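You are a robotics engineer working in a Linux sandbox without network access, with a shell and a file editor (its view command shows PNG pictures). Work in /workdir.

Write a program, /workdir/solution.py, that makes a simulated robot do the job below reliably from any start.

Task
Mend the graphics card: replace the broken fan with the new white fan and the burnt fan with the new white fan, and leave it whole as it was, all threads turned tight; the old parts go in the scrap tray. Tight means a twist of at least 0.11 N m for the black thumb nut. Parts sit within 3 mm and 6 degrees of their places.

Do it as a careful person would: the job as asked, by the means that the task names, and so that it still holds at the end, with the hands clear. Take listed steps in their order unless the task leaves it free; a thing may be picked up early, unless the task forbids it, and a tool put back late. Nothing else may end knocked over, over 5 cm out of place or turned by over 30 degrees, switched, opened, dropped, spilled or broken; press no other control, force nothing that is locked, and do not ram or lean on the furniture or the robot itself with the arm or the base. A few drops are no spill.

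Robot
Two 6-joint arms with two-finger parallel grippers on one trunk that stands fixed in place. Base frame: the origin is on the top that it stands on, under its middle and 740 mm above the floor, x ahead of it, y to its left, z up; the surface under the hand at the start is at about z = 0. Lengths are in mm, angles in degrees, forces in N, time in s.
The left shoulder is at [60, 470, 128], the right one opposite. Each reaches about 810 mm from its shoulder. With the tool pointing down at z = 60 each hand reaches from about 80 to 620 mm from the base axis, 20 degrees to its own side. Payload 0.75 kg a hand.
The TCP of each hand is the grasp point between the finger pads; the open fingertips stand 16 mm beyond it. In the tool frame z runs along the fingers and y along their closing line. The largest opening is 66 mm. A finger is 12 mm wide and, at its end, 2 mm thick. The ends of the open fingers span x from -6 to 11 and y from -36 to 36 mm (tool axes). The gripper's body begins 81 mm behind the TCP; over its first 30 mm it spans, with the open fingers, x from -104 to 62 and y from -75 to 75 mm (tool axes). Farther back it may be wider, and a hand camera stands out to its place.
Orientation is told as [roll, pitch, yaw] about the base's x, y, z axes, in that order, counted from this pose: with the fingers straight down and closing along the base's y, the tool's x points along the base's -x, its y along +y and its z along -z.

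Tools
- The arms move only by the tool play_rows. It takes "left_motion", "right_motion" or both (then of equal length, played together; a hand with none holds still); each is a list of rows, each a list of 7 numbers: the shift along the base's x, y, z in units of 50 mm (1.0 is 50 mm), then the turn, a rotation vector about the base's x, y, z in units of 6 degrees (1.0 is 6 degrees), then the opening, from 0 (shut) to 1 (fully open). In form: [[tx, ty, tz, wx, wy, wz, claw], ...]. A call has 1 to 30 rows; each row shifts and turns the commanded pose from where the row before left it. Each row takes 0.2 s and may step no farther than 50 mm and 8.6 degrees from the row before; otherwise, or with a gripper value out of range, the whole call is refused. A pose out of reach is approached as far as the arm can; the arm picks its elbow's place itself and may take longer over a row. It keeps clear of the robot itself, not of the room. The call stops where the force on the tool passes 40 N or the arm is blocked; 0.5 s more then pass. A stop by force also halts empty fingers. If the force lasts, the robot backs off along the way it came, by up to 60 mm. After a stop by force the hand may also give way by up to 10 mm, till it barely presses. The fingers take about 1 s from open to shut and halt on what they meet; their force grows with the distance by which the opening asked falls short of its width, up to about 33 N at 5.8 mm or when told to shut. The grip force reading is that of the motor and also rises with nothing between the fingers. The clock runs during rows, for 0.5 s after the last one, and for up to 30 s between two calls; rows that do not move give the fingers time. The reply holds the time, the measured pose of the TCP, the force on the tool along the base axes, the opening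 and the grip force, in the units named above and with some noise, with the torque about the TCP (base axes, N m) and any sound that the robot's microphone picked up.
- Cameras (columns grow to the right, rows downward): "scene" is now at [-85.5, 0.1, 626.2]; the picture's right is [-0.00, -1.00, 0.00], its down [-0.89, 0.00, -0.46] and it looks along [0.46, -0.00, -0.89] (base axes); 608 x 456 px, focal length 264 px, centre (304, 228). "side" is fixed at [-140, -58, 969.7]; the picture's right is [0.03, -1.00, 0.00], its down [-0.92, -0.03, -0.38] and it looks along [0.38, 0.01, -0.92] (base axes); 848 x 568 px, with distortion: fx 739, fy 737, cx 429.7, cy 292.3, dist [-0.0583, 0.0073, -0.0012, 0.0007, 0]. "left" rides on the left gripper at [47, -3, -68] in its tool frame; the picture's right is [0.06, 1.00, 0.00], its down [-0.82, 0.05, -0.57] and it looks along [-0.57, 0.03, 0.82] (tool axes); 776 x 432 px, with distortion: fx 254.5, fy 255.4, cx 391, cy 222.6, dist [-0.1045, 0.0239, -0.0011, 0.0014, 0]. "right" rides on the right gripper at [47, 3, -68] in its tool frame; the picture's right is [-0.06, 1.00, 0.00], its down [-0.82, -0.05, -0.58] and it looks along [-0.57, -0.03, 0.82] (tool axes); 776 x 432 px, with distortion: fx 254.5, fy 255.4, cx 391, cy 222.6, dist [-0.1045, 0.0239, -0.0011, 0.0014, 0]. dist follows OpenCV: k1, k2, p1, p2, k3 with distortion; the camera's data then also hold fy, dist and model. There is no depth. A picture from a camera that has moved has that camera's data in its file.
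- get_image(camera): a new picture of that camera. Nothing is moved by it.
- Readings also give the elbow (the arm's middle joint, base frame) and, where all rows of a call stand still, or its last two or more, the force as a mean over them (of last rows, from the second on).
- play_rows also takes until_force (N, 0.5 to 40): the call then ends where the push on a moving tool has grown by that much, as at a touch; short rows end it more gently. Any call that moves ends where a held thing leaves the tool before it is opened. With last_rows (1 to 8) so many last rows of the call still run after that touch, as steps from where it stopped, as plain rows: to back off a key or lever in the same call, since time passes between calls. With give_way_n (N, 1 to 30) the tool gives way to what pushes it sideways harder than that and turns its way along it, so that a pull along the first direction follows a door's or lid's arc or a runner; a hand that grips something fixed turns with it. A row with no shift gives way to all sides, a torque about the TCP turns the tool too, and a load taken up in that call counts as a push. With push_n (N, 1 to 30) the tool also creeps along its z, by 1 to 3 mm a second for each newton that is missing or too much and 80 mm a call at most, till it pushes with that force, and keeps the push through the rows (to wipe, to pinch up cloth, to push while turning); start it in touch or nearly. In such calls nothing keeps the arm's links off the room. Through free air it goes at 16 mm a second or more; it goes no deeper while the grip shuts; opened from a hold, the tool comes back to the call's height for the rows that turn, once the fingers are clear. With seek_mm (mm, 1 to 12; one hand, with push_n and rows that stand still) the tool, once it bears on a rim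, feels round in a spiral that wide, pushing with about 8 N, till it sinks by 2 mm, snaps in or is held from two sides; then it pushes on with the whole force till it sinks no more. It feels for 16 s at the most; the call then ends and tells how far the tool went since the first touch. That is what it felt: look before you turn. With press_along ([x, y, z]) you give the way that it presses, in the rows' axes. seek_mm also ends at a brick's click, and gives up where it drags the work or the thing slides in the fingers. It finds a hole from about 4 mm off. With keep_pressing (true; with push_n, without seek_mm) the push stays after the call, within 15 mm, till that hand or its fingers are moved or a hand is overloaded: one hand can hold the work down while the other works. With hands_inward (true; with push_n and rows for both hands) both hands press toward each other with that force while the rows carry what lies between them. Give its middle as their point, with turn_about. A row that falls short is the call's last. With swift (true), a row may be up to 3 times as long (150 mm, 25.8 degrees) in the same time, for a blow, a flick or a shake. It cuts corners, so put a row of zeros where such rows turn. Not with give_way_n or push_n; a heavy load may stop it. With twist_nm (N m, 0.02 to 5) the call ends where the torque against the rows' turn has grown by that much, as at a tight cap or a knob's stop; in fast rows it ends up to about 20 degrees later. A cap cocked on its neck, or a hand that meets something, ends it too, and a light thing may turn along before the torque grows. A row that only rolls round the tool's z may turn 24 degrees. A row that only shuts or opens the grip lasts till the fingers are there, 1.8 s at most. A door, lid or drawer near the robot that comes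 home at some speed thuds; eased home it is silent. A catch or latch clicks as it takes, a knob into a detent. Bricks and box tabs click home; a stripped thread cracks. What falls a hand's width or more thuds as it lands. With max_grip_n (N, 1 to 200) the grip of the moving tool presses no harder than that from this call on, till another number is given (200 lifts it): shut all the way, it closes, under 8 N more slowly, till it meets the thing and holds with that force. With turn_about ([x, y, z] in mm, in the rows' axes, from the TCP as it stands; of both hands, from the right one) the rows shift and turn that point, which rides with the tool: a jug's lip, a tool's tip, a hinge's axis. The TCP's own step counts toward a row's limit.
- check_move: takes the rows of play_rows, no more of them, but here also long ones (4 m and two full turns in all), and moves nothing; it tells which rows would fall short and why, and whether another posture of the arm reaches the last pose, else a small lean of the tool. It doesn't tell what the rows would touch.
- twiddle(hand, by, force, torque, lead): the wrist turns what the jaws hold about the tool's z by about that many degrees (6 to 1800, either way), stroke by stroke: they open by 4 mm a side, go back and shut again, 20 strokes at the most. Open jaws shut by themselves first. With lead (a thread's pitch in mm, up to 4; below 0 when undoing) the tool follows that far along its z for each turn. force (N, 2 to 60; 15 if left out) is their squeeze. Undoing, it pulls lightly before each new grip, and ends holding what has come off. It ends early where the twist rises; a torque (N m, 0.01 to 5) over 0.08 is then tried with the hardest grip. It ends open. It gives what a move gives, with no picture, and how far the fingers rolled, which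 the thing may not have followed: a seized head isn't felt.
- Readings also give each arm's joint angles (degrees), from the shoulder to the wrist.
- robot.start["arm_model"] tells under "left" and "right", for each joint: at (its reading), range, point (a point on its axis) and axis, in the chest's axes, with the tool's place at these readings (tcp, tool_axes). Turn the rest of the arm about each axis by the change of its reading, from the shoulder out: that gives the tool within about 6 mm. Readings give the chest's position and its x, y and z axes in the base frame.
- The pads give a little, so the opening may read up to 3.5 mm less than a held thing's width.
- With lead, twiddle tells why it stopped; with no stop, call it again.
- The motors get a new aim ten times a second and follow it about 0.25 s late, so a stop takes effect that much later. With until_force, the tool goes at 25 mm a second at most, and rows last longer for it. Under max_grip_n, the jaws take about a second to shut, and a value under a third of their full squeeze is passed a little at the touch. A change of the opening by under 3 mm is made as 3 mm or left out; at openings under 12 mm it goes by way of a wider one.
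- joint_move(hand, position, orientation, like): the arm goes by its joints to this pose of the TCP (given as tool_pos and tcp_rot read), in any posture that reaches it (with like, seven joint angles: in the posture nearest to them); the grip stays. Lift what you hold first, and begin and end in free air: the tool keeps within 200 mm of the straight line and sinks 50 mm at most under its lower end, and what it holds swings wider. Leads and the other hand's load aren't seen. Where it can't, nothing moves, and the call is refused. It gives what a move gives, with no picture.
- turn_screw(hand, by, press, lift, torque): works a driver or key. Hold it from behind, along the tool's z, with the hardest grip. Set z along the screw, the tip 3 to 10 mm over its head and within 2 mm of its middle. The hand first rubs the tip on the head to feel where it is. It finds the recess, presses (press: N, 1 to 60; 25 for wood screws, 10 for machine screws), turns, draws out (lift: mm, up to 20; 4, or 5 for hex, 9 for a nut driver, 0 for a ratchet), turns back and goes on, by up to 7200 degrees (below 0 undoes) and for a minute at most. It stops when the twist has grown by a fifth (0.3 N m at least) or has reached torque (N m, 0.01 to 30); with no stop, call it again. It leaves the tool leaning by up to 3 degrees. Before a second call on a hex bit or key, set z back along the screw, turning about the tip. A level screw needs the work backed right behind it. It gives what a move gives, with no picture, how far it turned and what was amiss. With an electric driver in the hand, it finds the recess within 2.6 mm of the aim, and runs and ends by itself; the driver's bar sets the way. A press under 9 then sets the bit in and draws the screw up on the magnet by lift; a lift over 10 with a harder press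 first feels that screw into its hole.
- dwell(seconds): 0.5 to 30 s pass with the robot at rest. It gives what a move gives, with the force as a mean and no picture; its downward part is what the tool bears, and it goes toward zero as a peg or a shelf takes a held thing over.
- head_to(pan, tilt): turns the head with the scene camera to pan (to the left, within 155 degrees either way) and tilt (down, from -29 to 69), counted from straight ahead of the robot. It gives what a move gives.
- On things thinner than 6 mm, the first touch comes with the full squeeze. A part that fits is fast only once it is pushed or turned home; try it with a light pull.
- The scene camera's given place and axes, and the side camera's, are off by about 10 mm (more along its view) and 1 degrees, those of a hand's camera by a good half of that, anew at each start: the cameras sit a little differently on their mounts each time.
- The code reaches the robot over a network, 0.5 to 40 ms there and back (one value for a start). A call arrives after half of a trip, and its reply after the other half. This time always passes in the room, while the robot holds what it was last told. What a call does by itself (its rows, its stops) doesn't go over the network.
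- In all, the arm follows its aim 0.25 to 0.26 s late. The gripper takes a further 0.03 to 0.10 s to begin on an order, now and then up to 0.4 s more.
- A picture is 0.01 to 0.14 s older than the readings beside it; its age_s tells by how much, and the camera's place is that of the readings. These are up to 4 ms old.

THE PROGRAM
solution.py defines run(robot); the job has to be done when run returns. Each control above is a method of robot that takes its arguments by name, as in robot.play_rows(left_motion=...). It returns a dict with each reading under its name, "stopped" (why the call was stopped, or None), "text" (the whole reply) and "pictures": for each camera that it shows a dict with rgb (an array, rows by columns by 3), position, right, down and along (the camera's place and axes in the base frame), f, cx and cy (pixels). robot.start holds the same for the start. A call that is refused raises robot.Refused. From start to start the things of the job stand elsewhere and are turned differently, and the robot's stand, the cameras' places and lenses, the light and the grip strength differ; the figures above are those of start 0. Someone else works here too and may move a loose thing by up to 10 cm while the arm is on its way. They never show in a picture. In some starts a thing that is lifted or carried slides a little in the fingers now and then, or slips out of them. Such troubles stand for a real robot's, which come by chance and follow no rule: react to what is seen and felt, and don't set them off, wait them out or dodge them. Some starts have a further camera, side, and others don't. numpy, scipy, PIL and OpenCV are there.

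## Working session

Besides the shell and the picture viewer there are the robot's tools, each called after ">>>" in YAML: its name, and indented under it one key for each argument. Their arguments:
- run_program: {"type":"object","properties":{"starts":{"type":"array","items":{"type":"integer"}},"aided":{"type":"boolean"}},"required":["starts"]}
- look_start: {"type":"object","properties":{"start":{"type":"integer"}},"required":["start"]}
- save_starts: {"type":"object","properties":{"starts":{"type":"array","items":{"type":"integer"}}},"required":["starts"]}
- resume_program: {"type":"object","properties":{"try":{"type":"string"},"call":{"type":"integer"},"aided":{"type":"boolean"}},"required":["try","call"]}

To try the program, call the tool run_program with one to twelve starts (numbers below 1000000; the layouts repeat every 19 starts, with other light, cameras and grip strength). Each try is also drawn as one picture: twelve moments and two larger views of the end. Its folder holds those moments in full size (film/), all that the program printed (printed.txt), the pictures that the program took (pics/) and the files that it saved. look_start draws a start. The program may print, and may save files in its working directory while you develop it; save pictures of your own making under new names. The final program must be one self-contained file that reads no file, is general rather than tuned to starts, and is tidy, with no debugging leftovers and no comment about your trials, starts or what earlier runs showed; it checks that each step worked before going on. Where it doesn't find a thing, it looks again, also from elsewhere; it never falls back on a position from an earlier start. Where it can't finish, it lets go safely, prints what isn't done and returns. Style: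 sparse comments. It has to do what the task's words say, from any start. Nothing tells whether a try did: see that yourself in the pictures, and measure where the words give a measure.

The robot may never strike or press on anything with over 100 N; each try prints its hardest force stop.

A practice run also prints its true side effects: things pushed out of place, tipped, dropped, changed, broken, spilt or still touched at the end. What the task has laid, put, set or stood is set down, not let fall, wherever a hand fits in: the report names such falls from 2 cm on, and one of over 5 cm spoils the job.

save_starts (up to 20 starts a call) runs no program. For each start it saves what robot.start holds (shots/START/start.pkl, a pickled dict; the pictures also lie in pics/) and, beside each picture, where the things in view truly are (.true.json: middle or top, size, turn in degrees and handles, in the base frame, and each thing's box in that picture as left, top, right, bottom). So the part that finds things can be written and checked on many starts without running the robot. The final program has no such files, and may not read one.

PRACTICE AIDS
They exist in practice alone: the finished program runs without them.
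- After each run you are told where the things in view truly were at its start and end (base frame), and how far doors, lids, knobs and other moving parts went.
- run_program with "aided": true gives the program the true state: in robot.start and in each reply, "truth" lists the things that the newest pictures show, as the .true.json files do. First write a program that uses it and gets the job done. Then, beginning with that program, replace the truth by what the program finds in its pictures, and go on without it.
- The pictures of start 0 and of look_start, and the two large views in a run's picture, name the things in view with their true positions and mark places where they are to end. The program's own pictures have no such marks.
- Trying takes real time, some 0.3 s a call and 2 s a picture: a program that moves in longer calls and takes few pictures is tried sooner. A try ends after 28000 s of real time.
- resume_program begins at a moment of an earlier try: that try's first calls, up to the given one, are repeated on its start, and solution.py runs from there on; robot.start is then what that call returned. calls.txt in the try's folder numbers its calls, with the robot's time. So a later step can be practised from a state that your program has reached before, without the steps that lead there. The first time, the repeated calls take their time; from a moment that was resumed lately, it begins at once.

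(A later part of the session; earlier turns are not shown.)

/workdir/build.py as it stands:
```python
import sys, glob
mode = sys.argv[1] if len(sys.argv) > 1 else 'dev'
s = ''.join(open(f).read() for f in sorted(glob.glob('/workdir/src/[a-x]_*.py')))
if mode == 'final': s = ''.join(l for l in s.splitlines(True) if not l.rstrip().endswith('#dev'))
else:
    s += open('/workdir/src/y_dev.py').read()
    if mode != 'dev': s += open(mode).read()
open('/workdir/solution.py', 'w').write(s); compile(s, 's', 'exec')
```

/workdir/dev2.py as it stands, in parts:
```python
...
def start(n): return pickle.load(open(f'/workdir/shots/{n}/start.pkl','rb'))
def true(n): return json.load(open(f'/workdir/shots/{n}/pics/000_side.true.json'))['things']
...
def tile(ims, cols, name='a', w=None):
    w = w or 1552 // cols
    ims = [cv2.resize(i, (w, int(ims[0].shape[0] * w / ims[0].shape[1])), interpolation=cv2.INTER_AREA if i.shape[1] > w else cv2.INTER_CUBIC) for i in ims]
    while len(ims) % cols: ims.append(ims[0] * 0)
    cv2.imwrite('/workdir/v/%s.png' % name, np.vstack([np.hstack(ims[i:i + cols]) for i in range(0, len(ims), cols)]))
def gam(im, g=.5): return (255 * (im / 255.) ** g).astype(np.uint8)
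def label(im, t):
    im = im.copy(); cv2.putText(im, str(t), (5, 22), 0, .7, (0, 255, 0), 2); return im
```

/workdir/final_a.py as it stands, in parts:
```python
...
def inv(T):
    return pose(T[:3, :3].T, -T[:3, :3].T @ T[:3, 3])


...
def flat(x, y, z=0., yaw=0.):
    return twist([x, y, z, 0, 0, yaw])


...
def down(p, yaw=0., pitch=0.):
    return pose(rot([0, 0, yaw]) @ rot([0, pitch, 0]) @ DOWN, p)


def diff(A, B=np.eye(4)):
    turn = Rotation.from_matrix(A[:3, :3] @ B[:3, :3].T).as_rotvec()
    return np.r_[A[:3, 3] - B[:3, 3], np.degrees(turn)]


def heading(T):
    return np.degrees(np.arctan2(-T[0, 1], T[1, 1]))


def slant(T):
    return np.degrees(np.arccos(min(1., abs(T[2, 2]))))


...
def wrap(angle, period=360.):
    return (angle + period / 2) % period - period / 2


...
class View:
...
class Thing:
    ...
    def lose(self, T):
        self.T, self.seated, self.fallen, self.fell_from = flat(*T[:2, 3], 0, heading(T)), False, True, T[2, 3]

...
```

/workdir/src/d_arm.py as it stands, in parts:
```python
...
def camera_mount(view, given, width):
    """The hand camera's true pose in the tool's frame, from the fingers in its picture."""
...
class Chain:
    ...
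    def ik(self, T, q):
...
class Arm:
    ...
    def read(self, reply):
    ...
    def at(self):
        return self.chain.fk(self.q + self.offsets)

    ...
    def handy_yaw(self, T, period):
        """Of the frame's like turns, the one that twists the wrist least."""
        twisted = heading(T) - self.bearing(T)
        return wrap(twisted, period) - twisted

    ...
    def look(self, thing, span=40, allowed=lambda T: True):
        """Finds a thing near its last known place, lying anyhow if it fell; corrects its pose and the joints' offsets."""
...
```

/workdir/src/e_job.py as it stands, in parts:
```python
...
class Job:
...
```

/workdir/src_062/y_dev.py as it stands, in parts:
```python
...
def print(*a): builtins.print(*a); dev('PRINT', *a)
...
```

```bash
cd /workdir; cat dev2.py | head -60; ls runs/066_start205/pics | grep png | tail -75 | tr '\n' ' '; grep -n "" runs/066_start205/calls.txt | sed -n 385,450p | cut -c1-80 | tr '\n' ';'
```

```text
import pickle, json, glob, time
for f in sorted(glob.glob('/workdir/src/[a-x]_*.py')): exec(compile(open(f).read(), f, 'exec'))
np.set_printoptions(precision=2,suppress=True,linewidth=200)
def start(n): return pickle.load(open(f'/workdir/shots/{n}/start.pkl','rb'))
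def true(n): return json.load(open(f'/workdir/shots/{n}/pics/000_side.true.json'))['things']
def draw(v, X, E, scale=2, col=(0,255,0), im=None):
    if im is None: im = cv2.resize(v.rgb[...,::-1].astype(np.uint8), None, fx=scale, fy=scale, interpolation=cv2.INTER_CUBIC)
    for p in (v.project(apply(X, E[:,:3]))+.5)*scale-.5:
        if abs(p).max()<5000: cv2.circle(im, tuple(int(round(x*16)) for x in p), 14, col, -1, cv2.LINE_AA, 4)
    return im

def log(run):
    d = sorted(glob.glob('/workdir/runs/%s*' % run))[-1]
    L = pickle.load(open(d + '/log.pkl', 'rb'))
    for e in L: e['pic']['rgb'] = cv2.imdecode(e['pic']['rgb'], 1)
    return L
def tile(ims, cols, name='a', w=None):
    w = w or 1552 // cols
    ims = [cv2.resize(i, (w, int(ims[0].shape[0] * w / ims[0].shape[1])), interpolation=cv2.INTER_AREA if i.shape[1] > w else cv2.INTER_CUBIC) for i in ims]
    while len(ims) % cols: ims.append(ims[0] * 0)
    cv2.imwrite('/workdir/v/%s.png' % name, np.vstack([np.hstack(ims[i:i + cols]) for i in range(0, len(ims), cols)]))
def gam(im, g=.5): return (255 * (im / 255.) ** g).astype(np.uint8)
def label(im, t):
    im = im.copy(); cv2.putText(im, str(t), (5, 22), 0, .7, (0, 255, 0), 2); return im
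330_left.png 336_left.png 337_left.png 340_right.png 342_right.png 344_right.png 354_right.png 357_right.png 366_right.png 369_scene.png 371_left.png 373_left.png 375_left.png 377_left.png 391_left.png 403_left.png 409_left.png 410_left.png 412_left.png 414_left.png 417_left.png 419_left.png 436_left.png 439_left.png 441_left.png 450_left.png 460_left.png 463_left.png 465_left.png 468_scene.png 470_left.png 472_left.png 474_left.png 477_left.png 479_left.png 481_left.png 484_scene.png 486_left.png 488_left.png 490_left.png 493_left.png 496_left.png 498_left.png 500_side.png 502_left.png 504_left.png 506_left.png 509_left.png 511_left.png 514_left.png 517_scene.png 519_left.png 521_left.png 523_left.png 526_left.png 528_left.png 530_left.png 533_scene.png 535_left.png 537_left.png 539_left.png 542_left.png 544_left.png 546_left.png 549_scene.png 551_left.png 553_left.png 555_left.png 558_left.png 560_left.png 562_left.png 564_side.png 566_left.png 568_left.png 570_left.png 385:385 509.5 s play_rows;386:386 511.6 s play_rows;387:387 514.4 s play_rows;388:388 515.4 s play_rows;389:389 516.3 s play_rows;390:390 517.1 s joint_move;391:391 518.6 s play_rows;392:392 518.6 s get_image;393:393 526.8 s play_rows;394:394 526.8 s get_image;395:395 529.0 s play_rows;396:396 529.0 s get_image;397:397 530.1 s play_rows;398:398 531.0 s play_rows;399:399 532.0 s play_rows;400:400 533.5 s play_rows;401:401 534.5 s play_rows;402:402 536.0 s play_rows;403:403 538.1 s play_rows;404:404 540.5 s play_rows;405:405 540.5 s get_image;406:406 541.9 s play_rows;407:407 543.1 s play_rows;408:408 544.2 s play_rows;409:409 545.4 s play_rows;410:410 546.5 s play_rows;411:411 547.2 s play_rows;412:412 548.2 s play_rows;413:413 550.3 s play_rows;414:414 553.3 s play_rows;415:415 553.3 s get_image;416:416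 555.0 s play_rows;417:417 555.0 s get_image;418:418 556.7 s play_rows;419:419 556.7 s get_image;420:420 560.4 s play_rows;421:421 561.7 s head_to;422:422 561.7 s get_image;423:423 565.4 s play_rows;424:424 565.4 s get_image;425:425 566.7 s play_rows;426:426 566.7 s get_image;427:427 568.0 s play_rows;428:428 568.0 s get_image;429:429 569.3 s play_rows;430:430 570.2 s play_rows;431:431 570.3 s get_image;432:432 572.1 s play_rows;433:433 572.2 s get_image;434:434 574.2 s play_rows;435:435 574.3 s get_image;436:436 578.0 s play_rows;437:437 579.5 s head_to;438:438 579.5 s get_image;439:439 583.4 s play_rows;440:440 583.5 s get_image;441:441 584.7 s play_rows;442:442 584.7 s get_image;443:443 586.0 s play_rows;444:444 586.1 s get_image;445:445 587.3 s play_rows;446:446 588.3 s play_rows;447:447 588.3 s get_image;448:448 590.6 s play_rows;449:449 591.4 s joint_move;450:450 591.4 s get_image;
```

```bash
cd /workdir; cat > pics.py <<'E'
import sys, cv2, numpy as np, glob
exec(open('/workdir/dev2.py').read())
d = glob.glob('/workdir/runs/%s' % sys.argv[1])[0]
ims = []
for n in eval(sys.argv[2]):
    f = glob.glob(d + '/pics/%03d_*.png' % n)[0]
    ims.append(label(cv2.resize(cv2.imread(f), (776, 432)), n))
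tile(ims, int(sys.argv[3]) if len(sys.argv) > 3 else 3)
E
python3 pics.py 066_start205 '[417,419,436,439,441,450,460,463,465]' 3; cat runs/066_start205/pics/460_left.json
```

```text
{"position": [196.5, 55.5, 223.8], "right": [0.9429, 0.3325, 0.0178], "down": [0.2655, -0.7829, 0.5627], "along": [0.201, -0.5259, -0.8265], "f": 254.5, "cx": 391.0, "cy": 222.6, "fy": 255.4, "dist": [-0.1045, 0.0239, -0.0011, 0.0014, 0], "model": "radial", "age_s": 0.025}
```

View /workdir/v/a.png

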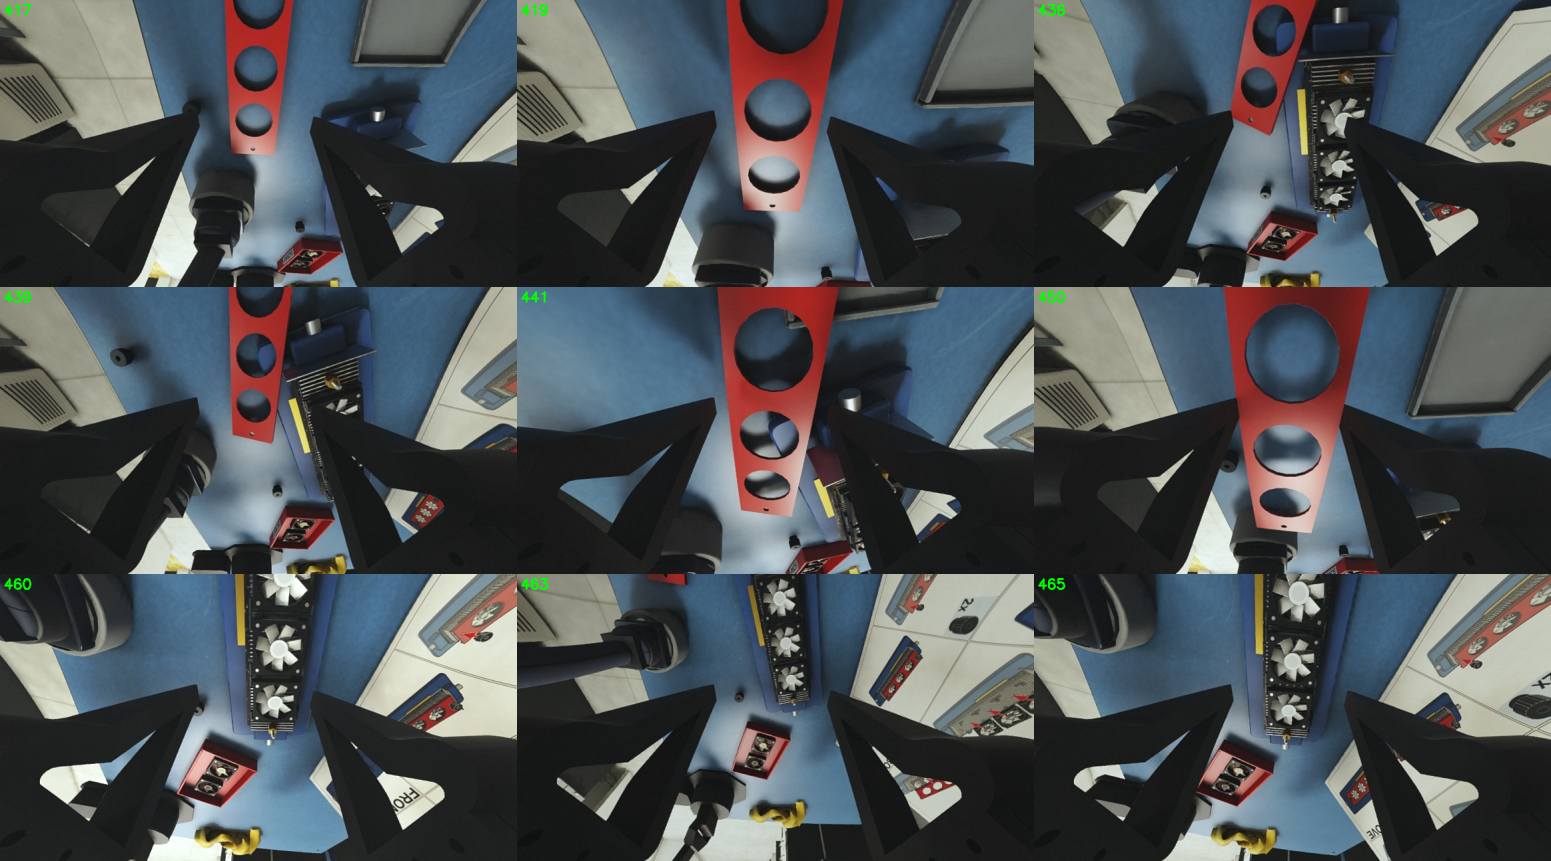

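```bash
cd /workdir; python3 build.py; python3 pics.py 066_start209 '[]' 3 2>/dev/null; ls runs/066_start209/pics | grep png | tr '\n' ' '
```

```text
000_left.png 000_right.png 000_scene.png 000_side.png 004_left.png 009_right.png 011_scene.png 013_right.png 016_right.png 018_right.png 020_right.png 025_left.png 028_left.png 030_left.png 032_left.png 036_scene.png 038_left.png 041_left.png 109_left.png 123_left.png 126_left.png 130_left.png 140_right.png 143_right.png 204_right.png 222_right.png 224_right.png 232_right.png 234_right.png 236_right.png 239_right.png 242_scene.png 244_right.png 246_right.png 249_right.png 258_right.png 267_right.png 269_right.png 280_right.png 288_right.png 290_right.png 292_right.png 310_right.png 314_right.png 323_right.png 326_scene.png 328_left.png 330_left.png 332_left.png 334_left.png 344_left.png 358_left.png 363_left.png 364_left.png 368_right.png 370_right.png 372_right.png 386_right.png 390_right.png 399_right.png 402_scene.png 404_left.png 406_left.png 408_left.png 410_left.png 424_left.png 440_left.png 445_left.png 446_left.png 450_right.png 452_right.png 454_right.png 456_right.png 464_right.png 478_right.png 484_left.png 486_left.png 492_left.png 494_left.png 496_left.png 504_left.png 600_right.png 602_right.png 604_right.png 607_scene.png 609_right.png 611_right.png 614_right.png 616_right.png 619_right.png 621_right.png 623_right.png 626_scene.png 628_right.png 630_right.png 632_right.png 635_right.png 637_right.png 644_right.png 646_right.png 648_right.png 655_right.png 659_right.png 668_right.png 671_right.png 682_right.png 697_right.png 699_right.png 702_scene.png 704_right.png 706_right.png 708_right.png 710_right.png 712_right.png 722_right.png 724_right.png 726_right.png 728_right.png 734_right.png 736_right.png 744_right.png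 746_right.png 
```

>>> run_program:
  starts: [205,209,200,206,203]
  aided: true

```text
start 205: the program ran to its end; ended at 827 s after 658 calls; force stops 0; side effects: none; picture: runs/067_start205/film.png
truly, at the start (base frame, mm): clamped graphics card middle [224.0, 25.0, 36.0], turned -73.0 degrees; white fan middle [184.0, 337.0, 10.0], turned -85.0 degrees; white fan middle [224.0, 25.0, 54.0], turned -73.0 degrees; white fan middle [191.0, 253.0, 10.0], turned -85.0 degrees; red shroud middle [224.0, 25.0, 59.0], turned -73.0 degrees; black thumb nut middle [195.0, 119.0, 72.0], turned -73.0 degrees; black thumb nut middle [253.0, -70.0, 72.0], turned -73.0 degrees; broken fan middle [207.0, 80.0, 54.0], turned -73.0 degrees; burnt fan middle [241.0, -31.0, 54.0], turned -73.0 degrees; vga scrap top [196.0, -262.0, 4.0], turned -104.0 degrees; graphics card leaflet middle [469.0, 9.0, 133.0], turned -84.0 degrees; scrap tray middle [196.0, -262.0, 14.0], turned -104.0 degrees; spares tray middle [188.0, 295.0, 6.0], turned -85.0 degrees
truly, at the end (base frame, mm): clamped graphics card middle [224.0, 24.0, 36.0], turned -73.0 degrees; white fan middle [207.0, 80.0, 54.0], turned -73.0 degrees; white fan middle [224.0, 24.0, 54.0], turned -73.0 degrees; white fan middle [241.0, -31.0, 54.0], turned -73.0 degrees; red shroud middle [224.0, 24.0, 59.0], turned -73.0 degrees; black thumb nut middle [195.0, 119.0, 72.0], turned -20.0 degrees; black thumb nut middle [252.0, -70.0, 72.0], turned 53.0 degrees; broken fan middle [207.0, -226.0, 10.0], turned -104.0 degrees; burnt fan middle [185.0, -301.0, 10.0], turned -104.0 degrees; vga scrap top [196.0, -262.0, 4.0], turned -104.0 degrees; yellow cloth middle [293.0, -587.0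, 18.0], its own corners [[178.0, -602.0, 2.0], [280.0, -582.0, 1.0], [345.0, -509.0, 6.0], [255.0, -639.0, 2.0]], 22% lying open; spares tray middle [188.0, 295.0, 6.0], turned -85.0 degrees; scrap tray middle [196.0, -262.0, 14.0], turned -104.0 degrees; orange staff t-shirt middle [327.0, 697.0, 48.0], its own corners (two of the hem, then the upper outer ends) [[336.0, 603.0, 8.0], [308.0, 707.0, 6.0], [457.0, 617.0, 16.0], [268.0, 628.0, 5.0]], the middle of its top edge [360.0, 808.0, 8.0], 12% lying open; wash basket middle [350.0, 705.0, 35.0], turned -90.0 degrees
The graphics card is mended.

start 209: the program ran to its end; ended at 785 s after 626 calls; force stops 0; side effects: none; picture: runs/067_start209/film.png
truly, at the start (base frame, mm): clamped graphics card middle [241.0, -37.0, 36.0], turned -85.0 degrees; white fan middle [219.0, 310.0, 10.0], turned -85.0 degrees; white fan middle [241.0, -37.0, 54.0], turned -85.0 degrees; white fan middle [239.0, 243.0, 10.0], turned -173.0 degrees; red shroud middle [241.0, -37.0, 59.0], turned -85.0 degrees; black thumb nut middle [232.0, 62.0, 72.0], turned -85.0 degrees; black thumb nut middle [250.0, -135.0, 72.0], turned -85.0 degrees; broken fan middle [236.0, 21.0, 54.0], turned -85.0 degrees; burnt fan middle [246.0, -95.0, 54.0], turned -85.0 degrees; vga scrap top [248.0, -337.0, 4.0], turned -79.0 degrees; graphics card leaflet middle [475.0, -76.0, 133.0], turned -89.0 degrees; scrap tray middle [248.0, -337.0, 14.0], turned -79.0 degrees; spares tray middle [223.0, 268.0, 6.0], turned -85.0 degrees
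truly, at the end (base frame, mm): clamped graphics card middle [241.0, -37.0, 36.0], turned -85.0 degrees; white fan middle [236.0, 21.0, 54.0], turned -85.0 degrees; white fan middle [241.0, -37.0, 54.0], turned -85.0 degrees; white fan middle [246.0, -95.0, 54.0], turned -85.0 degrees; red shroud middle [241.0, -37.0, 59.0], turned -85.0 degrees; black thumb nut middle [232.0, 62.0, 72.0], turned -25.0 degrees; black thumb nut middle [249.0, -136.0, 72.0], turned 23.0 degrees; broken fan middle [241.0, -299.0, 10.0], turned -79.0 degrees; burnt fan middle [256.0, -377.0, 10.0], turned -80.0 degrees; vga scrap top [249.0, -337.0, 4.0], turned -79.0 degrees; orange staff t-shirt middle [327.0, 597.0, 48.0], its own corners (two of the hem, then the upper outer ends) [[336.0, 503.0, 8.0], [308.0, 607.0, 6.0], [457.0, 517.0, 16.0], [268.0, 528.0, 5.0]], the middle of its top edge [360.0, 708.0, 8.0], 12% lying open; scrap tray middle [249.0, -337.0, 14.0], turned -79.0 degrees; wash basket middle [350.0, 605.0, 35.0], turned -90.0 degrees; spares tray middle [223.0, 268.0, 6.0], turned -85.0 degrees; yellow cloth middle [293.0, -687.0, 18.0], its own corners [[178.0, -702.0, 2.0], [280.0, -682.0, 1.0], [345.0, -609.0, 6.0], [255.0, -739.0, 2.0]], 22% lying open; graphics card leaflet middle [475.0, -76.0, 133.0], turned -89.0 degrees
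The graphics card is mended.

start 200: the program ran to its end; ended at 858 s after 705 calls; force stops 0; side effects: none; picture: runs/067_start200/film.png
truly, at the start (base frame, mm): clamped graphics card middle [170.0, 123.0, 36.0], turned -103.0 degrees; white fan middle [254.0, 428.0, 10.0], turned 154.0 degrees; white fan middle [170.0, 123.0, 54.0], turned -103.0 degrees; white fan middle [201.0, 365.0, 10.0], turned -120.0 degrees; red shroud middle [170.0, 123.0, 59.0], turned -103.0 degrees; black thumb nut middle [194.0, 219.0, 72.0], turned -103.0 degrees; black thumb nut middle [147.0, 27.0, 72.0], turned -103.0 degrees; broken fan middle [184.0, 179.0, 54.0], turned -103.0 degrees; burnt fan middle [157.0, 67.0, 54.0], turned -103.0 degrees; vga scrap top [234.0, -152.0, 4.0], turned -57.0 degrees; yellow cloth middle [293.0, -487.0, 18.0], its own corners [[178.0, -502.0, 2.0], [280.0, -482.0, 1.0], [345.0, -409.0, 6.0], [255.0, -539.0, 2.0]], 22% lying open; spares tray middle [222.0, 401.0, 6.0], turned -120.0 degrees; graphics card leaflet middle [465.0, 155.0, 133.0], turned -83.0 degrees; scrap tray middle [234.0, -152.0, 14.0], turned -57.0 degrees
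truly, at the end (base frame, mm): clamped graphics card middle [170.0, 123.0, 36.0], turned -103.0 degrees; white fan middle [184.0, 179.0, 54.0], turned 77.0 degrees; white fan middle [170.0, 123.0, 54.0], turned -103.0 degrees; white fan middle [157.0, 66.0, 54.0], turned -103.0 degrees; red shroud middle [170.0, 122.0, 59.0], turned -103.0 degrees; black thumb nut middle [193.0, 219.0, 72.0], turned -93.0 degrees; black thumb nut middle [147.0, 27.0, 72.0], turned -58.0 degrees; broken fan middle [212.0, -121.0, 10.0], turned -57.0 degrees; burnt fan middle [253.0, -183.0, 10.0], turned -57.0 degrees; vga scrap top [233.0, -152.0, 4.0], turned -57.0 degrees; yellow cloth middle [293.0, -487.0, 18.0], its own corners [[178.0, -502.0, 2.0], [280.0, -482.0, 1.0], [345.0, -409.0, 6.0], [255.0, -539.0, 2.0]], 22% lying open; spares tray middle [222.0, 401.0, 6.0], turned -120.0 degrees; graphics card leaflet middle [465.0, 155.0, 133.0], turned -83.0 degrees; scrap tray middle [233.0, -152.0, 14.0], turned -57.0 degrees; orange staff t-shirt middle [327.0, 797.0, 48.0], its own corners (two of the hem, then the upper outer ends) [[336.0, 703.0, 8.0], [308.0, 807.0, 6.0], [457.0, 717.0, 16.0], [268.0, 728.0, 5.0]], the middle of its top edge [360.0, 908.0, 8.0], 12% lying open; wash basket middle [350.0, 805.0, 35.0], turned -90.0 degrees
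put_on_nut: the thumb nut is not to be seen
The graphics card is mended.

start 206: the program ran to its end; ended at 958 s after 742 calls; force stops 0; side effects: none; picture: runs/067_start206/film.png
truly, at the start (base frame, mm): clamped graphics card middle [241.0, -88.0, 36.0], turned -88.0 degrees; white fan middle [252.0, 239.0, 10.0], turned -107.0 degrees; white fan middle [241.0, -88.0, 54.0], turned -88.0 degrees; white fan middle [227.0, 159.0, 10.0], turned -107.0 degrees; red shroud middle [241.0, -88.0, 59.0], turned -88.0 degrees; black thumb nut middle [238.0, 11.0, 72.0], turned -88.0 degrees; black thumb nut middle [244.0, -187.0, 72.0], turned -88.0 degrees; broken fan middle [239.0, -30.0, 54.0], turned -88.0 degrees; burnt fan middle [243.0, -146.0, 54.0], turned -88.0 degrees; vga scrap top [223.0, -379.0, 4.0], turned -67.0 degrees; orange staff t-shirt middle [327.0, 597.0, 48.0], its own corners (two of the hem, then the upper outer ends) [[336.0, 503.0, 8.0], [308.0, 607.0, 6.0], [457.0, 517.0, 16.0], [268.0, 528.0, 5.0]], the middle of its top edge [360.0, 708.0, 8.0], 12% lying open; wash basket middle [350.0, 605.0, 35.0], turned -90.0 degrees; scrap tray middle [223.0, -379.0, 14.0], turned -67.0 degrees; spares tray middle [239.0, 199.0, 6.0], turned -107.0 degrees; graphics card leaflet middle [478.0, -69.0, 133.0], turned -89.0 degrees
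truly, at the end (base frame, mm): clamped graphics card middle [241.0, -88.0, 36.0], turned -88.0 degrees; white fan middle [239.0, -30.0, 54.0], turned -89.0 degrees; white fan middle [241.0, -88.0, 54.0], turned -88.0 degrees; white fan middle [243.0, -146.0, 54.0], turned -178.0 degrees; red shroud middle [241.0, -88.0, 59.0], turned -88.0 degrees; black thumb nut middle [238.0, 11.0, 72.0], turned -42.0 degrees; black thumb nut middle [244.0, -187.0, 72.0], turned 27.0 degrees; broken fan middle [208.0, -338.0, 10.0], turned -67.0 degrees; burnt fan middle [238.0, -414.0, 10.0], turned 113.0 degrees; vga scrap top [223.0, -379.0, 4.0], turned -67.0 degrees; scrap tray middle [223.0, -379.0, 14.0], turned -67.0 degrees; orange staff t-shirt middle [327.0, 597.0, 48.0], its own corners (two of the hem, then the upper outer ends) [[336.0, 503.0, 8.0], [308.0, 607.0, 6.0], [457.0, 517.0, 16.0], [268.0, 528.0, 5.0]], the middle of its top edge [360.0, 708.0, 8.0], 12% lying open; wash basket middle [350.0, 605.0, 35.0], turned -90.0 degrees; yellow cloth middle [293.0, -687.0, 18.0], its own corners [[178.0, -702.0, 2.0], [280.0, -682.0, 1.0], [345.0, -609.0, 6.0], [255.0, -739.0, 2.0]], 22% lying open; spares tray middle [234.0, 201.0, 6.0], turned -110.0 degrees; graphics card leaflet middle [478.0, -69.0, 133.0], turned -89.0 degrees
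fit_fan: the new fan is stuck
fit_fan: the fingers meet something beside the new fan
The graphics card is mended.

start 203: the program ran to its end; ended at 920 s after 749 calls; force stops 0; side effects: none; picture: runs/067_start203/film.png
truly, at the start (base frame, mm): clamped graphics card middle [191.0, 23.0, 36.0], turned -81.0 degrees; white fan middle [196.0, 369.0, 10.0], turned -82.0 degrees; white fan middle [191.0, 23.0, 54.0], turned -81.0 degrees; white fan middle [208.0, 286.0, 10.0], turned -82.0 degrees; red shroud middle [191.0, 23.0, 59.0], turned -81.0 degrees; black thumb nut middle [176.0, 121.0, 72.0], turned -81.0 degrees; black thumb nut middle [206.0, -75.0, 72.0], turned -81.0 degrees; broken fan middle [182.0, 80.0, 54.0], turned -81.0 degrees; burnt fan middle [200.0, -34.0, 54.0], turned -81.0 degrees; vga scrap top [207.0, -289.0, 4.0], turned -119.0 degrees; graphics card leaflet middle [437.0, 11.0, 133.0], turned -85.0 degrees; scrap tray middle [207.0, -289.0, 14.0], turned -119.0 degrees; spares tray middle [202.0, 328.0, 6.0], turned -82.0 degrees; yellow cloth middle [293.0, -587.0, 18.0], its own corners [[178.0, -602.0, 2.0], [280.0, -582.0, 1.0], [345.0, -509.0, 6.0], [255.0, -639.0, 2.0]], 22% lying open
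truly, at the end (base frame, mm): clamped graphics card middle [191.0, 23.0, 36.0], turned -81.0 degrees; white fan middle [183.0, 80.0, 54.0], turned -81.0 degrees; white fan middle [191.0, 23.0, 54.0], turned -81.0 degrees; white fan middle [200.0, -35.0, 54.0], turned -81.0 degrees; red shroud middle [191.0, 22.0, 59.0], turned -82.0 degrees; black thumb nut middle [176.0, 121.0, 72.0], turned -23.0 degrees; black thumb nut middle [206.0, -75.0, 72.0], turned 37.0 degrees; broken fan middle [224.0, -259.0, 10.0], turned -119.0 degrees; burnt fan middle [189.0, -325.0, 10.0], turned -119.0 degrees; vga scrap top [207.0, -289.0, 4.0], turned -119.0 degrees; yellow cloth middle [293.0, -587.0, 18.0], its own corners [[178.0, -602.0, 2.0], [280.0, -582.0, 1.0], [345.0, -509.0, 6.0], [255.0, -639.0, 2.0]], 22% lying open; spares tray middle [202.0, 328.0, 6.0], turned -82.0 degrees; scrap tray middle [207.0, -289.0, 14.0], turned -119.0 degrees; orange staff t-shirt middle [327.0, 697.0, 48.0], its own corners (two of the hem, then the upper outer ends) [[336.0, 603.0, 8.0], [308.0, 707.0, 6.0], [457.0, 617.0, 16.0], [268.0, 628.0, 5.0]], the middle of its top edge [360.0, 808.0, 8.0], 12% lying open; wash basket middle [350.0, 705.0, 35.0], turned -90.0 degrees
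take_off_shroud: the shroud slipped out of the fingers
put_on_shroud: the shroud slipped out of the fingers
put_on_nut: the thumb nut does not take the thread
The graphics card is mended.
```

>>> save_starts:
  starts: [200,203,205,206,209]

```text
shots/200: start.pkl, pics/000_scene.true.json, pics/000_right.true.json, pics/000_left.true.json, pics/000_side.true.json
shots/203: start.pkl, pics/000_scene.true.json, pics/000_right.true.json, pics/000_left.true.json, pics/000_side.true.json
shots/205: start.pkl, pics/000_scene.true.json, pics/000_right.true.json, pics/000_left.true.json, pics/000_side.true.json
shots/206: start.pkl, pics/000_scene.true.json, pics/000_right.true.json, pics/000_left.true.json, pics/000_side.true.json
shots/209: start.pkl, pics/000_scene.true.json, pics/000_right.true.json, pics/000_left.true.json, pics/000_side.true.json
```

```bash
cd /workdir; cat > t11.py <<'E'
import sys
exec(open('/workdir/dev2.py').read())
def dev(*a): pass
FITS=[]
class R: pass
r=R(); r.start=start(205); job=Job(r); arm=job.arms[0]
def load(n, run='066_start205'):
    f=glob.glob('/workdir/runs/%s/pics/%03d_*.json'%(run,n))[0]; p=json.load(open(f)); p['rgb']=cv2.imread(f[:-4]+'png')[...,::-1]; return p
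arm.mount=camera_mount(View(load(4)),arm.given_mount,66)[0]
card=flat(224,25,0,-73)
q=arm.q
for n,(x,z) in ((412,(0,150)),(414,(0,115)),(460,(0,150)),(470,(0,150)),(477,(0,150))):
    v=View(load(n)); T=v.T@inv(arm.given_mount); q=arm.chain.ik(T,arm.q); q[5]=wrap(q[5])
    want=card@flat(x,0,0,arm.handy_yaw(card,180))@down([12,0,z])
    print(n,q,arm.chain.ik(want,q)-q)
E
python3 t11.py; python3 pics.py 066_start209 '[204,222,224,232,234,236,239,244,246]' 3
```

```text
412 [69.48 27.46 65.45 -1.32 87.82 -2.22] [ 0.37 -0.98  1.97  1.32 -1.66 -0.97]
414 [69.66 27.42 72.15 -1.08 80.87 -2.4 ] [ 0.19 -0.01  0.48  1.08 -0.85 -0.8 ]
460 [71.92 26.17 67.3  -1.08 87.44 -2.09] [-2.07  0.3   0.11  1.08 -1.28 -1.11]
470 [73.11 27.09 65.75 -1.06 88.53 -1.98] [-3.26 -0.62  1.67  1.06 -2.37 -1.22]
477 [71.53 25.94 67.4  -1.18 87.58 -2.37] [-1.68  0.54  0.02  1.18 -1.42 -0.83]
```

View /workdir/v/a.png

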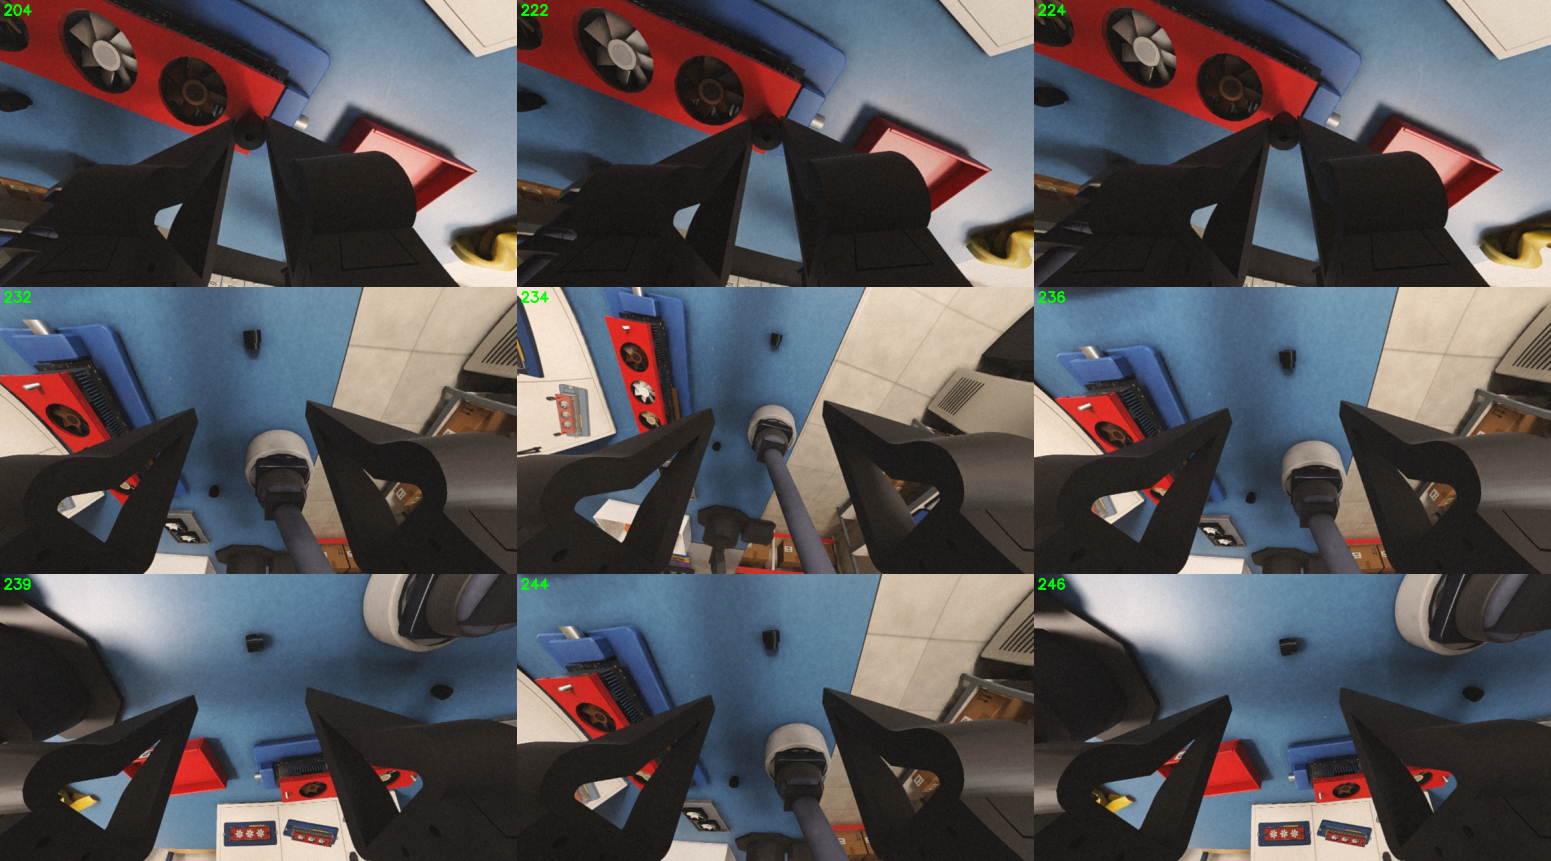

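```bash
cd /workdir; cat >> t11.py <<'E'
def dev_look(arm, thing, found, fits):
    info = sorted(FITS, key=lambda f: -f[0] * f[1])[:3]; FITS.clear()
    print('   ', [(round(float(s), 2), diff(inv(thing.T) @ T)[[0, 1, 2, 5]].round(0).tolist()) for s, T in found[:3]], info, [f[2] for f in fits][:1])
def dev_picture(*a): pass
job.card.shroud.seated=False
P0=np.diag([.5,.5,.5,.5,.5,.5]+[0]*6)**2
for n,off in ((412,[.19,0,.48,1.08,-.85,-.8]),(414,[.19,0,.48,1.08,-.85,-.8]),(460,[.19,0,.48,1.08,-.85,-.8]),(460,[-2.07,.3,.11,1.08,-1.28,-1.11]),(465,[-2.07,.3,.11,1.08,-1.28,-1.11]),(470,[-2.07,.3,.11,1.08,-1.28,-1.11])):
    p=load(n); v=View(p); T=v.T@inv(arm.given_mount); q=arm.chain.ik(T,arm.q); q[5]=wrap(q[5])
    arm.q=arm.q_seen=q; arm.offsets=np.array(off); arm.P=P0; arm.subject=None; arm.snap=lambda: View(p); job.card.T=card
    print(n); print(arm.look(job.card), job.card.T[:3,3])
E
python3 t11.py
```

```text
412 [69.48 27.46 65.45 -1.32 87.82 -2.22] [ 0.37 -0.98  1.97  1.32 -1.66 -0.97]
414 [69.66 27.42 72.15 -1.08 80.87 -2.4 ] [ 0.19 -0.01  0.48  1.08 -0.85 -0.8 ]
460 [71.92 26.17 67.3  -1.08 87.44 -2.09] [-2.07  0.3   0.11  1.08 -1.28 -1.11]
470 [73.11 27.09 65.75 -1.06 88.53 -1.98] [-3.26 -0.62  1.67  1.06 -2.37 -1.22]
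477 [71.53 25.94 67.4  -1.18 87.58 -2.37] [-1.68  0.54  0.02  1.18 -1.42 -0.83]
412
    [(0.67, [-5.0, 1.0, 0.0, 1.0])] [(112, 0.97, 0.1)] [array([ 0.19, -0.28,  0.23,  1.08, -1.07, -0.8 ])]
True [224.77  26.22  -0.  ]
414
    [(0.57, [-5.0, 2.0, 0.0, 1.0])] [(106, 0.91, 0.1)] [array([ 0.18, -0.26,  0.2 ,  1.15, -1.21, -0.8 ])]
True [225.    25.48   0.  ]
460
    [(0.62, [-5.0, 1.0, 0.0, 1.0])] [(107, 0.96, 0.2)] [array([ 0.19, -0.3 ,  0.23,  1.13, -1.06, -0.8 ])]
True [224.84  26.49  -0.  ]
460
    [(0.56, [-2.0, 20.0, 0.0, 3.0])] [(109, 0.97, 0.2)] [array([-2.07, -0.05, -0.11,  1.11, -1.31, -1.11])]
True [243.34  30.59  -0.  ]
465
    [(0.6, [-3.0, 19.0, 0.0, 3.0])] [(116, 1.0, 0.2)] [array([-2.07, -0.05, -0.12,  1.07, -1.31, -1.11])]
True [243.16  30.52  -0.  ]
470
    [(0.56, [-2.0, 19.0, 0.0, 2.0])] [(109, 0.97, 0.2)] [array([-2.07, -0.06, -0.11,  1.07, -1.29, -1.11])]
True [243.19  30.9   -0.  ]
```

```bash
cd /workdir; cat >> t11.py <<'E'
print('---- sequence')
def goto(n):
    p=load(n); T=View(p).T@inv(arm.given_mount); q=arm.chain.ik(T,arm.q); q[5]=wrap(q[5]); arm.q=q; arm.snap=lambda: View(p)
arm.offsets=np.array([.19,0,.48,1.08,-.85,-.8]); arm.P=P0; arm.subject=None; job.card.T=card
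sh=job.card.shroud
for n in (412,414): goto(n); print(n, arm.look(job.card), arm.offsets, job.card.T[:3,3])
sh.T=flat(35,195,0,-93)
for n in (417,419): goto(n); print(n, arm.look(sh), arm.offsets, sh.T[:3,3], heading(sh.T), slant(sh.T))
goto(436); sh.lose(arm.at()@flat(-10,0,0)); sh.T=flat(*sh.T[:2,3],0,heading(arm.at())); arm.subject=None
for n in (436,439,441): goto(n); print(n, arm.look(sh), arm.offsets, sh.T[:3,3], heading(sh.T), slant(sh.T), np.sqrt(np.diag(arm.P))[:6])
arm.subject=None
for n in (460,465,470): goto(n); print(n, arm.look(job.card), arm.offsets, job.card.T[:3,3])
E
python3 t11.py | sed -n '/---- seq/,$p'; cat runs/066_start205/printed.txt | head -3
```

```text
---- sequence
    [(0.67, [-5.0, 1.0, 0.0, 1.0])] [(112, 0.97, 0.1)] [array([ 0.19, -0.28,  0.24,  1.08, -1.07, -0.8 ])]
412 True [ 0.19 -0.28  0.24  1.08 -1.07 -0.8 ] [224.77  26.2   -0.  ]
    [(0.95, [0.0, 0.0, 0.0, 0.0])] [(105, 0.91, 0.1)] [array([ 0.22, -0.27,  0.21,  1.1 , -1.24, -0.8 ])]
414 True [ 0.22 -0.27  0.21  1.1  -1.24 -0.8 ] [225.02  25.43   0.  ]
    [(0.84, [-8.0, 16.0, 0.0, 2.0])] [(150, 1.0, 0.1)] [array([ 0.22, -0.35,  0.18,  1.03, -1.52, -0.8 ])]
417 True [ 0.22 -0.35  0.18  1.03 -1.52 -0.8 ] [ 51.   198.2    0.17] -90.27498967111106 0.05561408657771565
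    [(0.61, [-2.0, -0.0, 0.0, 0.0])] [(146, 1.0, 0.1)] [array([ 0.3 , -0.27,  0.11,  1.01, -1.56, -0.82])]
419 True [ 0.3  -0.27  0.11  1.01 -1.56 -0.82] [ 51.42 197.95   0.28] -90.31853605068794 0.0768721779110636
    [(0.83, [-54.0, -18.0, 0.0, -18.0]), (0.78, [-58.0, -18.0, 12.0, -16.0])] [(119, 0.96, 0.5), (119, 0.96, 0.5), (94, 0.89, 0.8)] [array([ 0.29, -0.71, -0.03,  0.98, -1.  , -0.83])]
    [(0.83, [-54.0, -18.0, 0.0, -18.0]), (0.78, [-58.0, -18.0, 12.0, -16.0])] [(105, 0.86, 0.3), (105, 0.85, 0.5), (105, 0.85, 0.5)] [array([ 0.29, -0.71, -0.02,  0.94, -0.92, -0.83])]
436 True [ 0.28 -0.31  0.11  1.05 -1.51 -0.82] [128.05 135.24  -1.96] -97.01054179159746 10.645310372464985 [0.82 0.61 0.66 0.63 0.61 0.52]
    [(0.9, [0.0, 2.0, 0.0, 0.0])] [(137, 0.86, 0.3)] [array([-1.24, -0.04,  0.19,  0.76, -1.85, -1.1 ])]
439 True [-1.24 -0.04  0.19  0.76 -1.85 -1.1 ] [140.85 137.77   1.15] -95.99141651105715 12.082385762944167 [0.68 0.61 0.65 0.6  0.62 0.51]
    [(0.78, [2.0, 0.0, -0.0, -2.0])] [(144, 0.85, 0.2)] [array([-1.39,  0.48,  0.09,  1.01, -1.82, -0.95])]
441 True [-1.39  0.48  0.09  1.01 -1.82 -0.95] [141.59 140.34   4.47] -95.91386401315411 13.813341323714939 [0.69 0.63 0.64 0.52 0.59 0.5 ]
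    [(0.48, [1.0, 13.0, 0.0, 1.0])] [(109, 0.97, 0.2)] [array([-1.37, -0.07, -0.05,  1.09, -1.53, -0.96])]
460 True [-1.37 -0.07 -0.05  1.09 -1.53 -0.96] [238.19  27.67  -0.  ]
    [(0.96, [0.0, 0.0, 0.0, 0.0])] [(115, 0.99, 0.2)] [array([-1.37, -0.07, -0.06,  1.07, -1.49, -0.95])]
465 True [-1.37 -0.07 -0.06  1.07 -1.49 -0.95] [238.09  27.78  -0.  ]
    [(0.96, [0.0, 0.0, 0.0, 0.0])] [(108, 0.96, 0.2)] [array([-1.37, -0.09, -0.05,  1.08, -1.51, -0.98])]
470 True [-1.37 -0.09 -0.05  1.08 -1.51 -0.98] [238.06  27.95  -0.  ]
put_on_shroud: the shroud slipped out of the fingers
put_on_shroud: the graphics card is not to be seen
put_on_shroud: the graphics card is not to be seen
```

```bash
cd /workdir; python3 pics.py 066_start209 '[600,602,604,609,611,637,644,646,648,655,659,668]' 3
```

```text
(no output)
```

View /workdir/v/a.png

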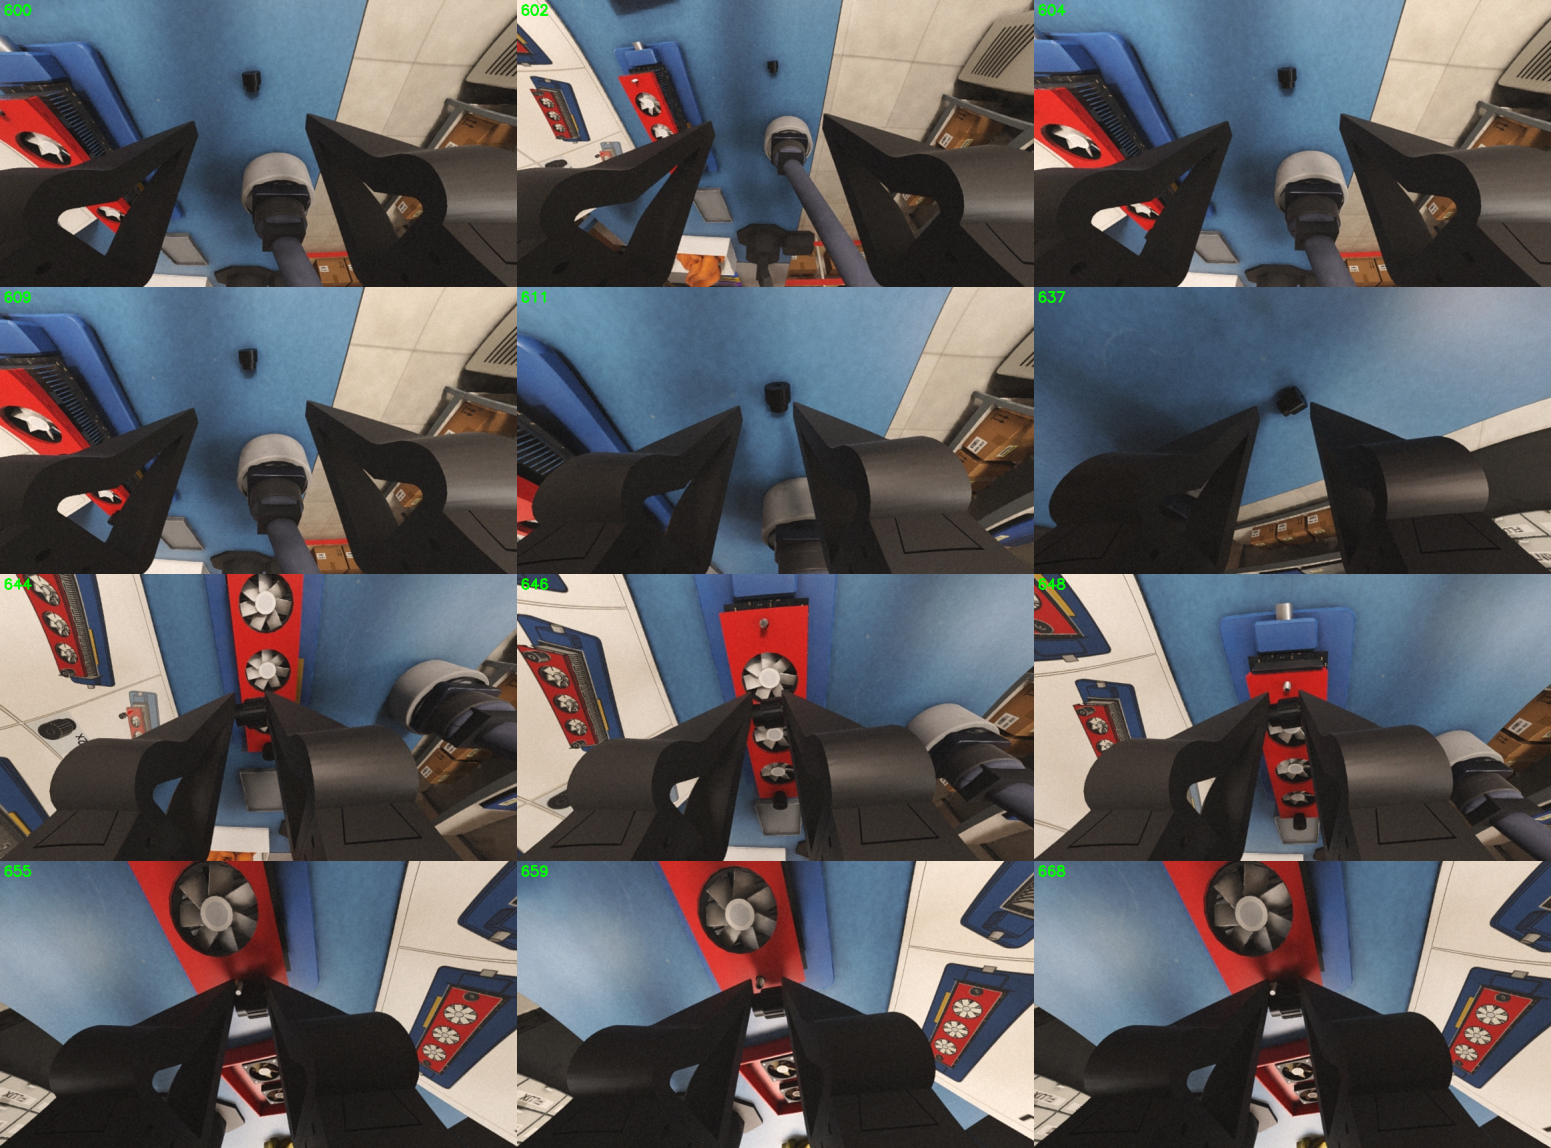

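```bash
cd /workdir; python3 - <<'E'
exec(open('/workdir/dev2.py').read())
d='runs/066_start209/pics/'
ims=[]
for n,(u,v) in ((232,(379,80)),(239,(384,104)),(600,(377,122)),(611,(391,165)),(637,(387,171)),(644,(380,210))):
    im=cv2.imread(glob.glob(d+'%d_*.png'%n)[0]); ims.append(label(cv2.resize(gam(im[v-35:v+35,u-35:u+35]),(420,420),interpolation=cv2.INTER_CUBIC),n))
for n in (130,496):
    im=cv2.imread(glob.glob(d+'%d_*.png'%n)[0]); u,v=390,175; ims.append(label(cv2.resize(gam(im[v-45:v+45,u-45:u+45]),(420,420),interpolation=cv2.INTER_CUBIC),n))
tile(ims,4)
E
cat exp_p.py; python3 - <<'E'
import json
T=json.load(open('/workdir/shots/209/pics/000_side.true.json'))['things']
print([t for t in T if 'nut' in t['name']][0])
E
```

```text
CHANCE = dict(Fan=.7, Shroud=.7, Nut=0)
CYCLES, SEED = 2, 0
def main(robot):
    rng = np.random.default_rng(int(abs(robot.start['left_tool_pos'][0]) * 10) + SEED); real = Arm.travel; state = dict(last=None, n=0)
    def travel(arm, T, opening=None):
        part = arm.held
        if part and not state.get('in') and not part.fallen and apart(arm.at(), T) > 40 and slant(arm.at()) < 50 and rng.random() < CHANCE[type(part).__name__] * (.2 if state['last'] is part else 1):
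            state['in'] = True; state['last'] = part; f = rng.uniform(0, 1)
            try: dev_drop(arm, T, f)
            finally: state['in'] = False
            r = robot.get_image(camera='scene'); dev_picture(None, r['pictures']['scene'])
            dev('DROP #%d' % (len(LOG) - 1), part.name, round(f, 2), part.T[:2, 3].round(), [(t['name'], np.round(t['centre']).tolist(), round(t['tilt'])) for t in truth_of(r) if 'centre' in t and 'tilt' in t and np.hypot(*(np.array(t['centre'][:2]) - part.T[:2, 3])) < 200 and t['name'].split()[-1] == part.name.split()[-1] and not (t['tilt'] < 1 and abs(t['centre'][2] - 54) < 1)])
            raise Trouble('test drop')
        return real(arm, T, opening)
    Arm.travel = travel
    job = dev_here(robot) if robot.start['time_s'] > 1 else Job(robot)
    steps = [s[1:] for s in dev_skip(job, list(job.steps())) if s[1].__name__ != 'put_on_nut']
    def fan_out(kind):
        fan = job.new[kind]; state['in'] = True
        try:
            T = job.spot_for(fan, job.arms[0]); job.put(job.fetch(fan, T, job.arms[:1]), T)
        finally: state['in'] = False; state['last'] = None
    def forget(): state['last'] = None
    for k in range(CYCLES):
        kind = ('broken', 'burnt')[k % 2]
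        steps += [(forget,), (job.take_off_shroud,), (fan_out, kind), (job.fit_fan, kind), (forget,), (job.put_on_shroud,)]
    for s in steps:
        if not job.attempt(*s): builtins.print('GAVE UP', s[0].__name__); break
    job.attempt(job.leave)
def print(*a): dev('PRINT', *a)
{'name': 'black thumb nut', 'centre': [232.0, 62.0, 72.0], 'size': [18.0, 18.0, 18.0], 'yaw': -85.0, 'tilt': 0, 'foot_top_z': [63.0, 81.0], 'box': [406, 339, 421, 359]}
```

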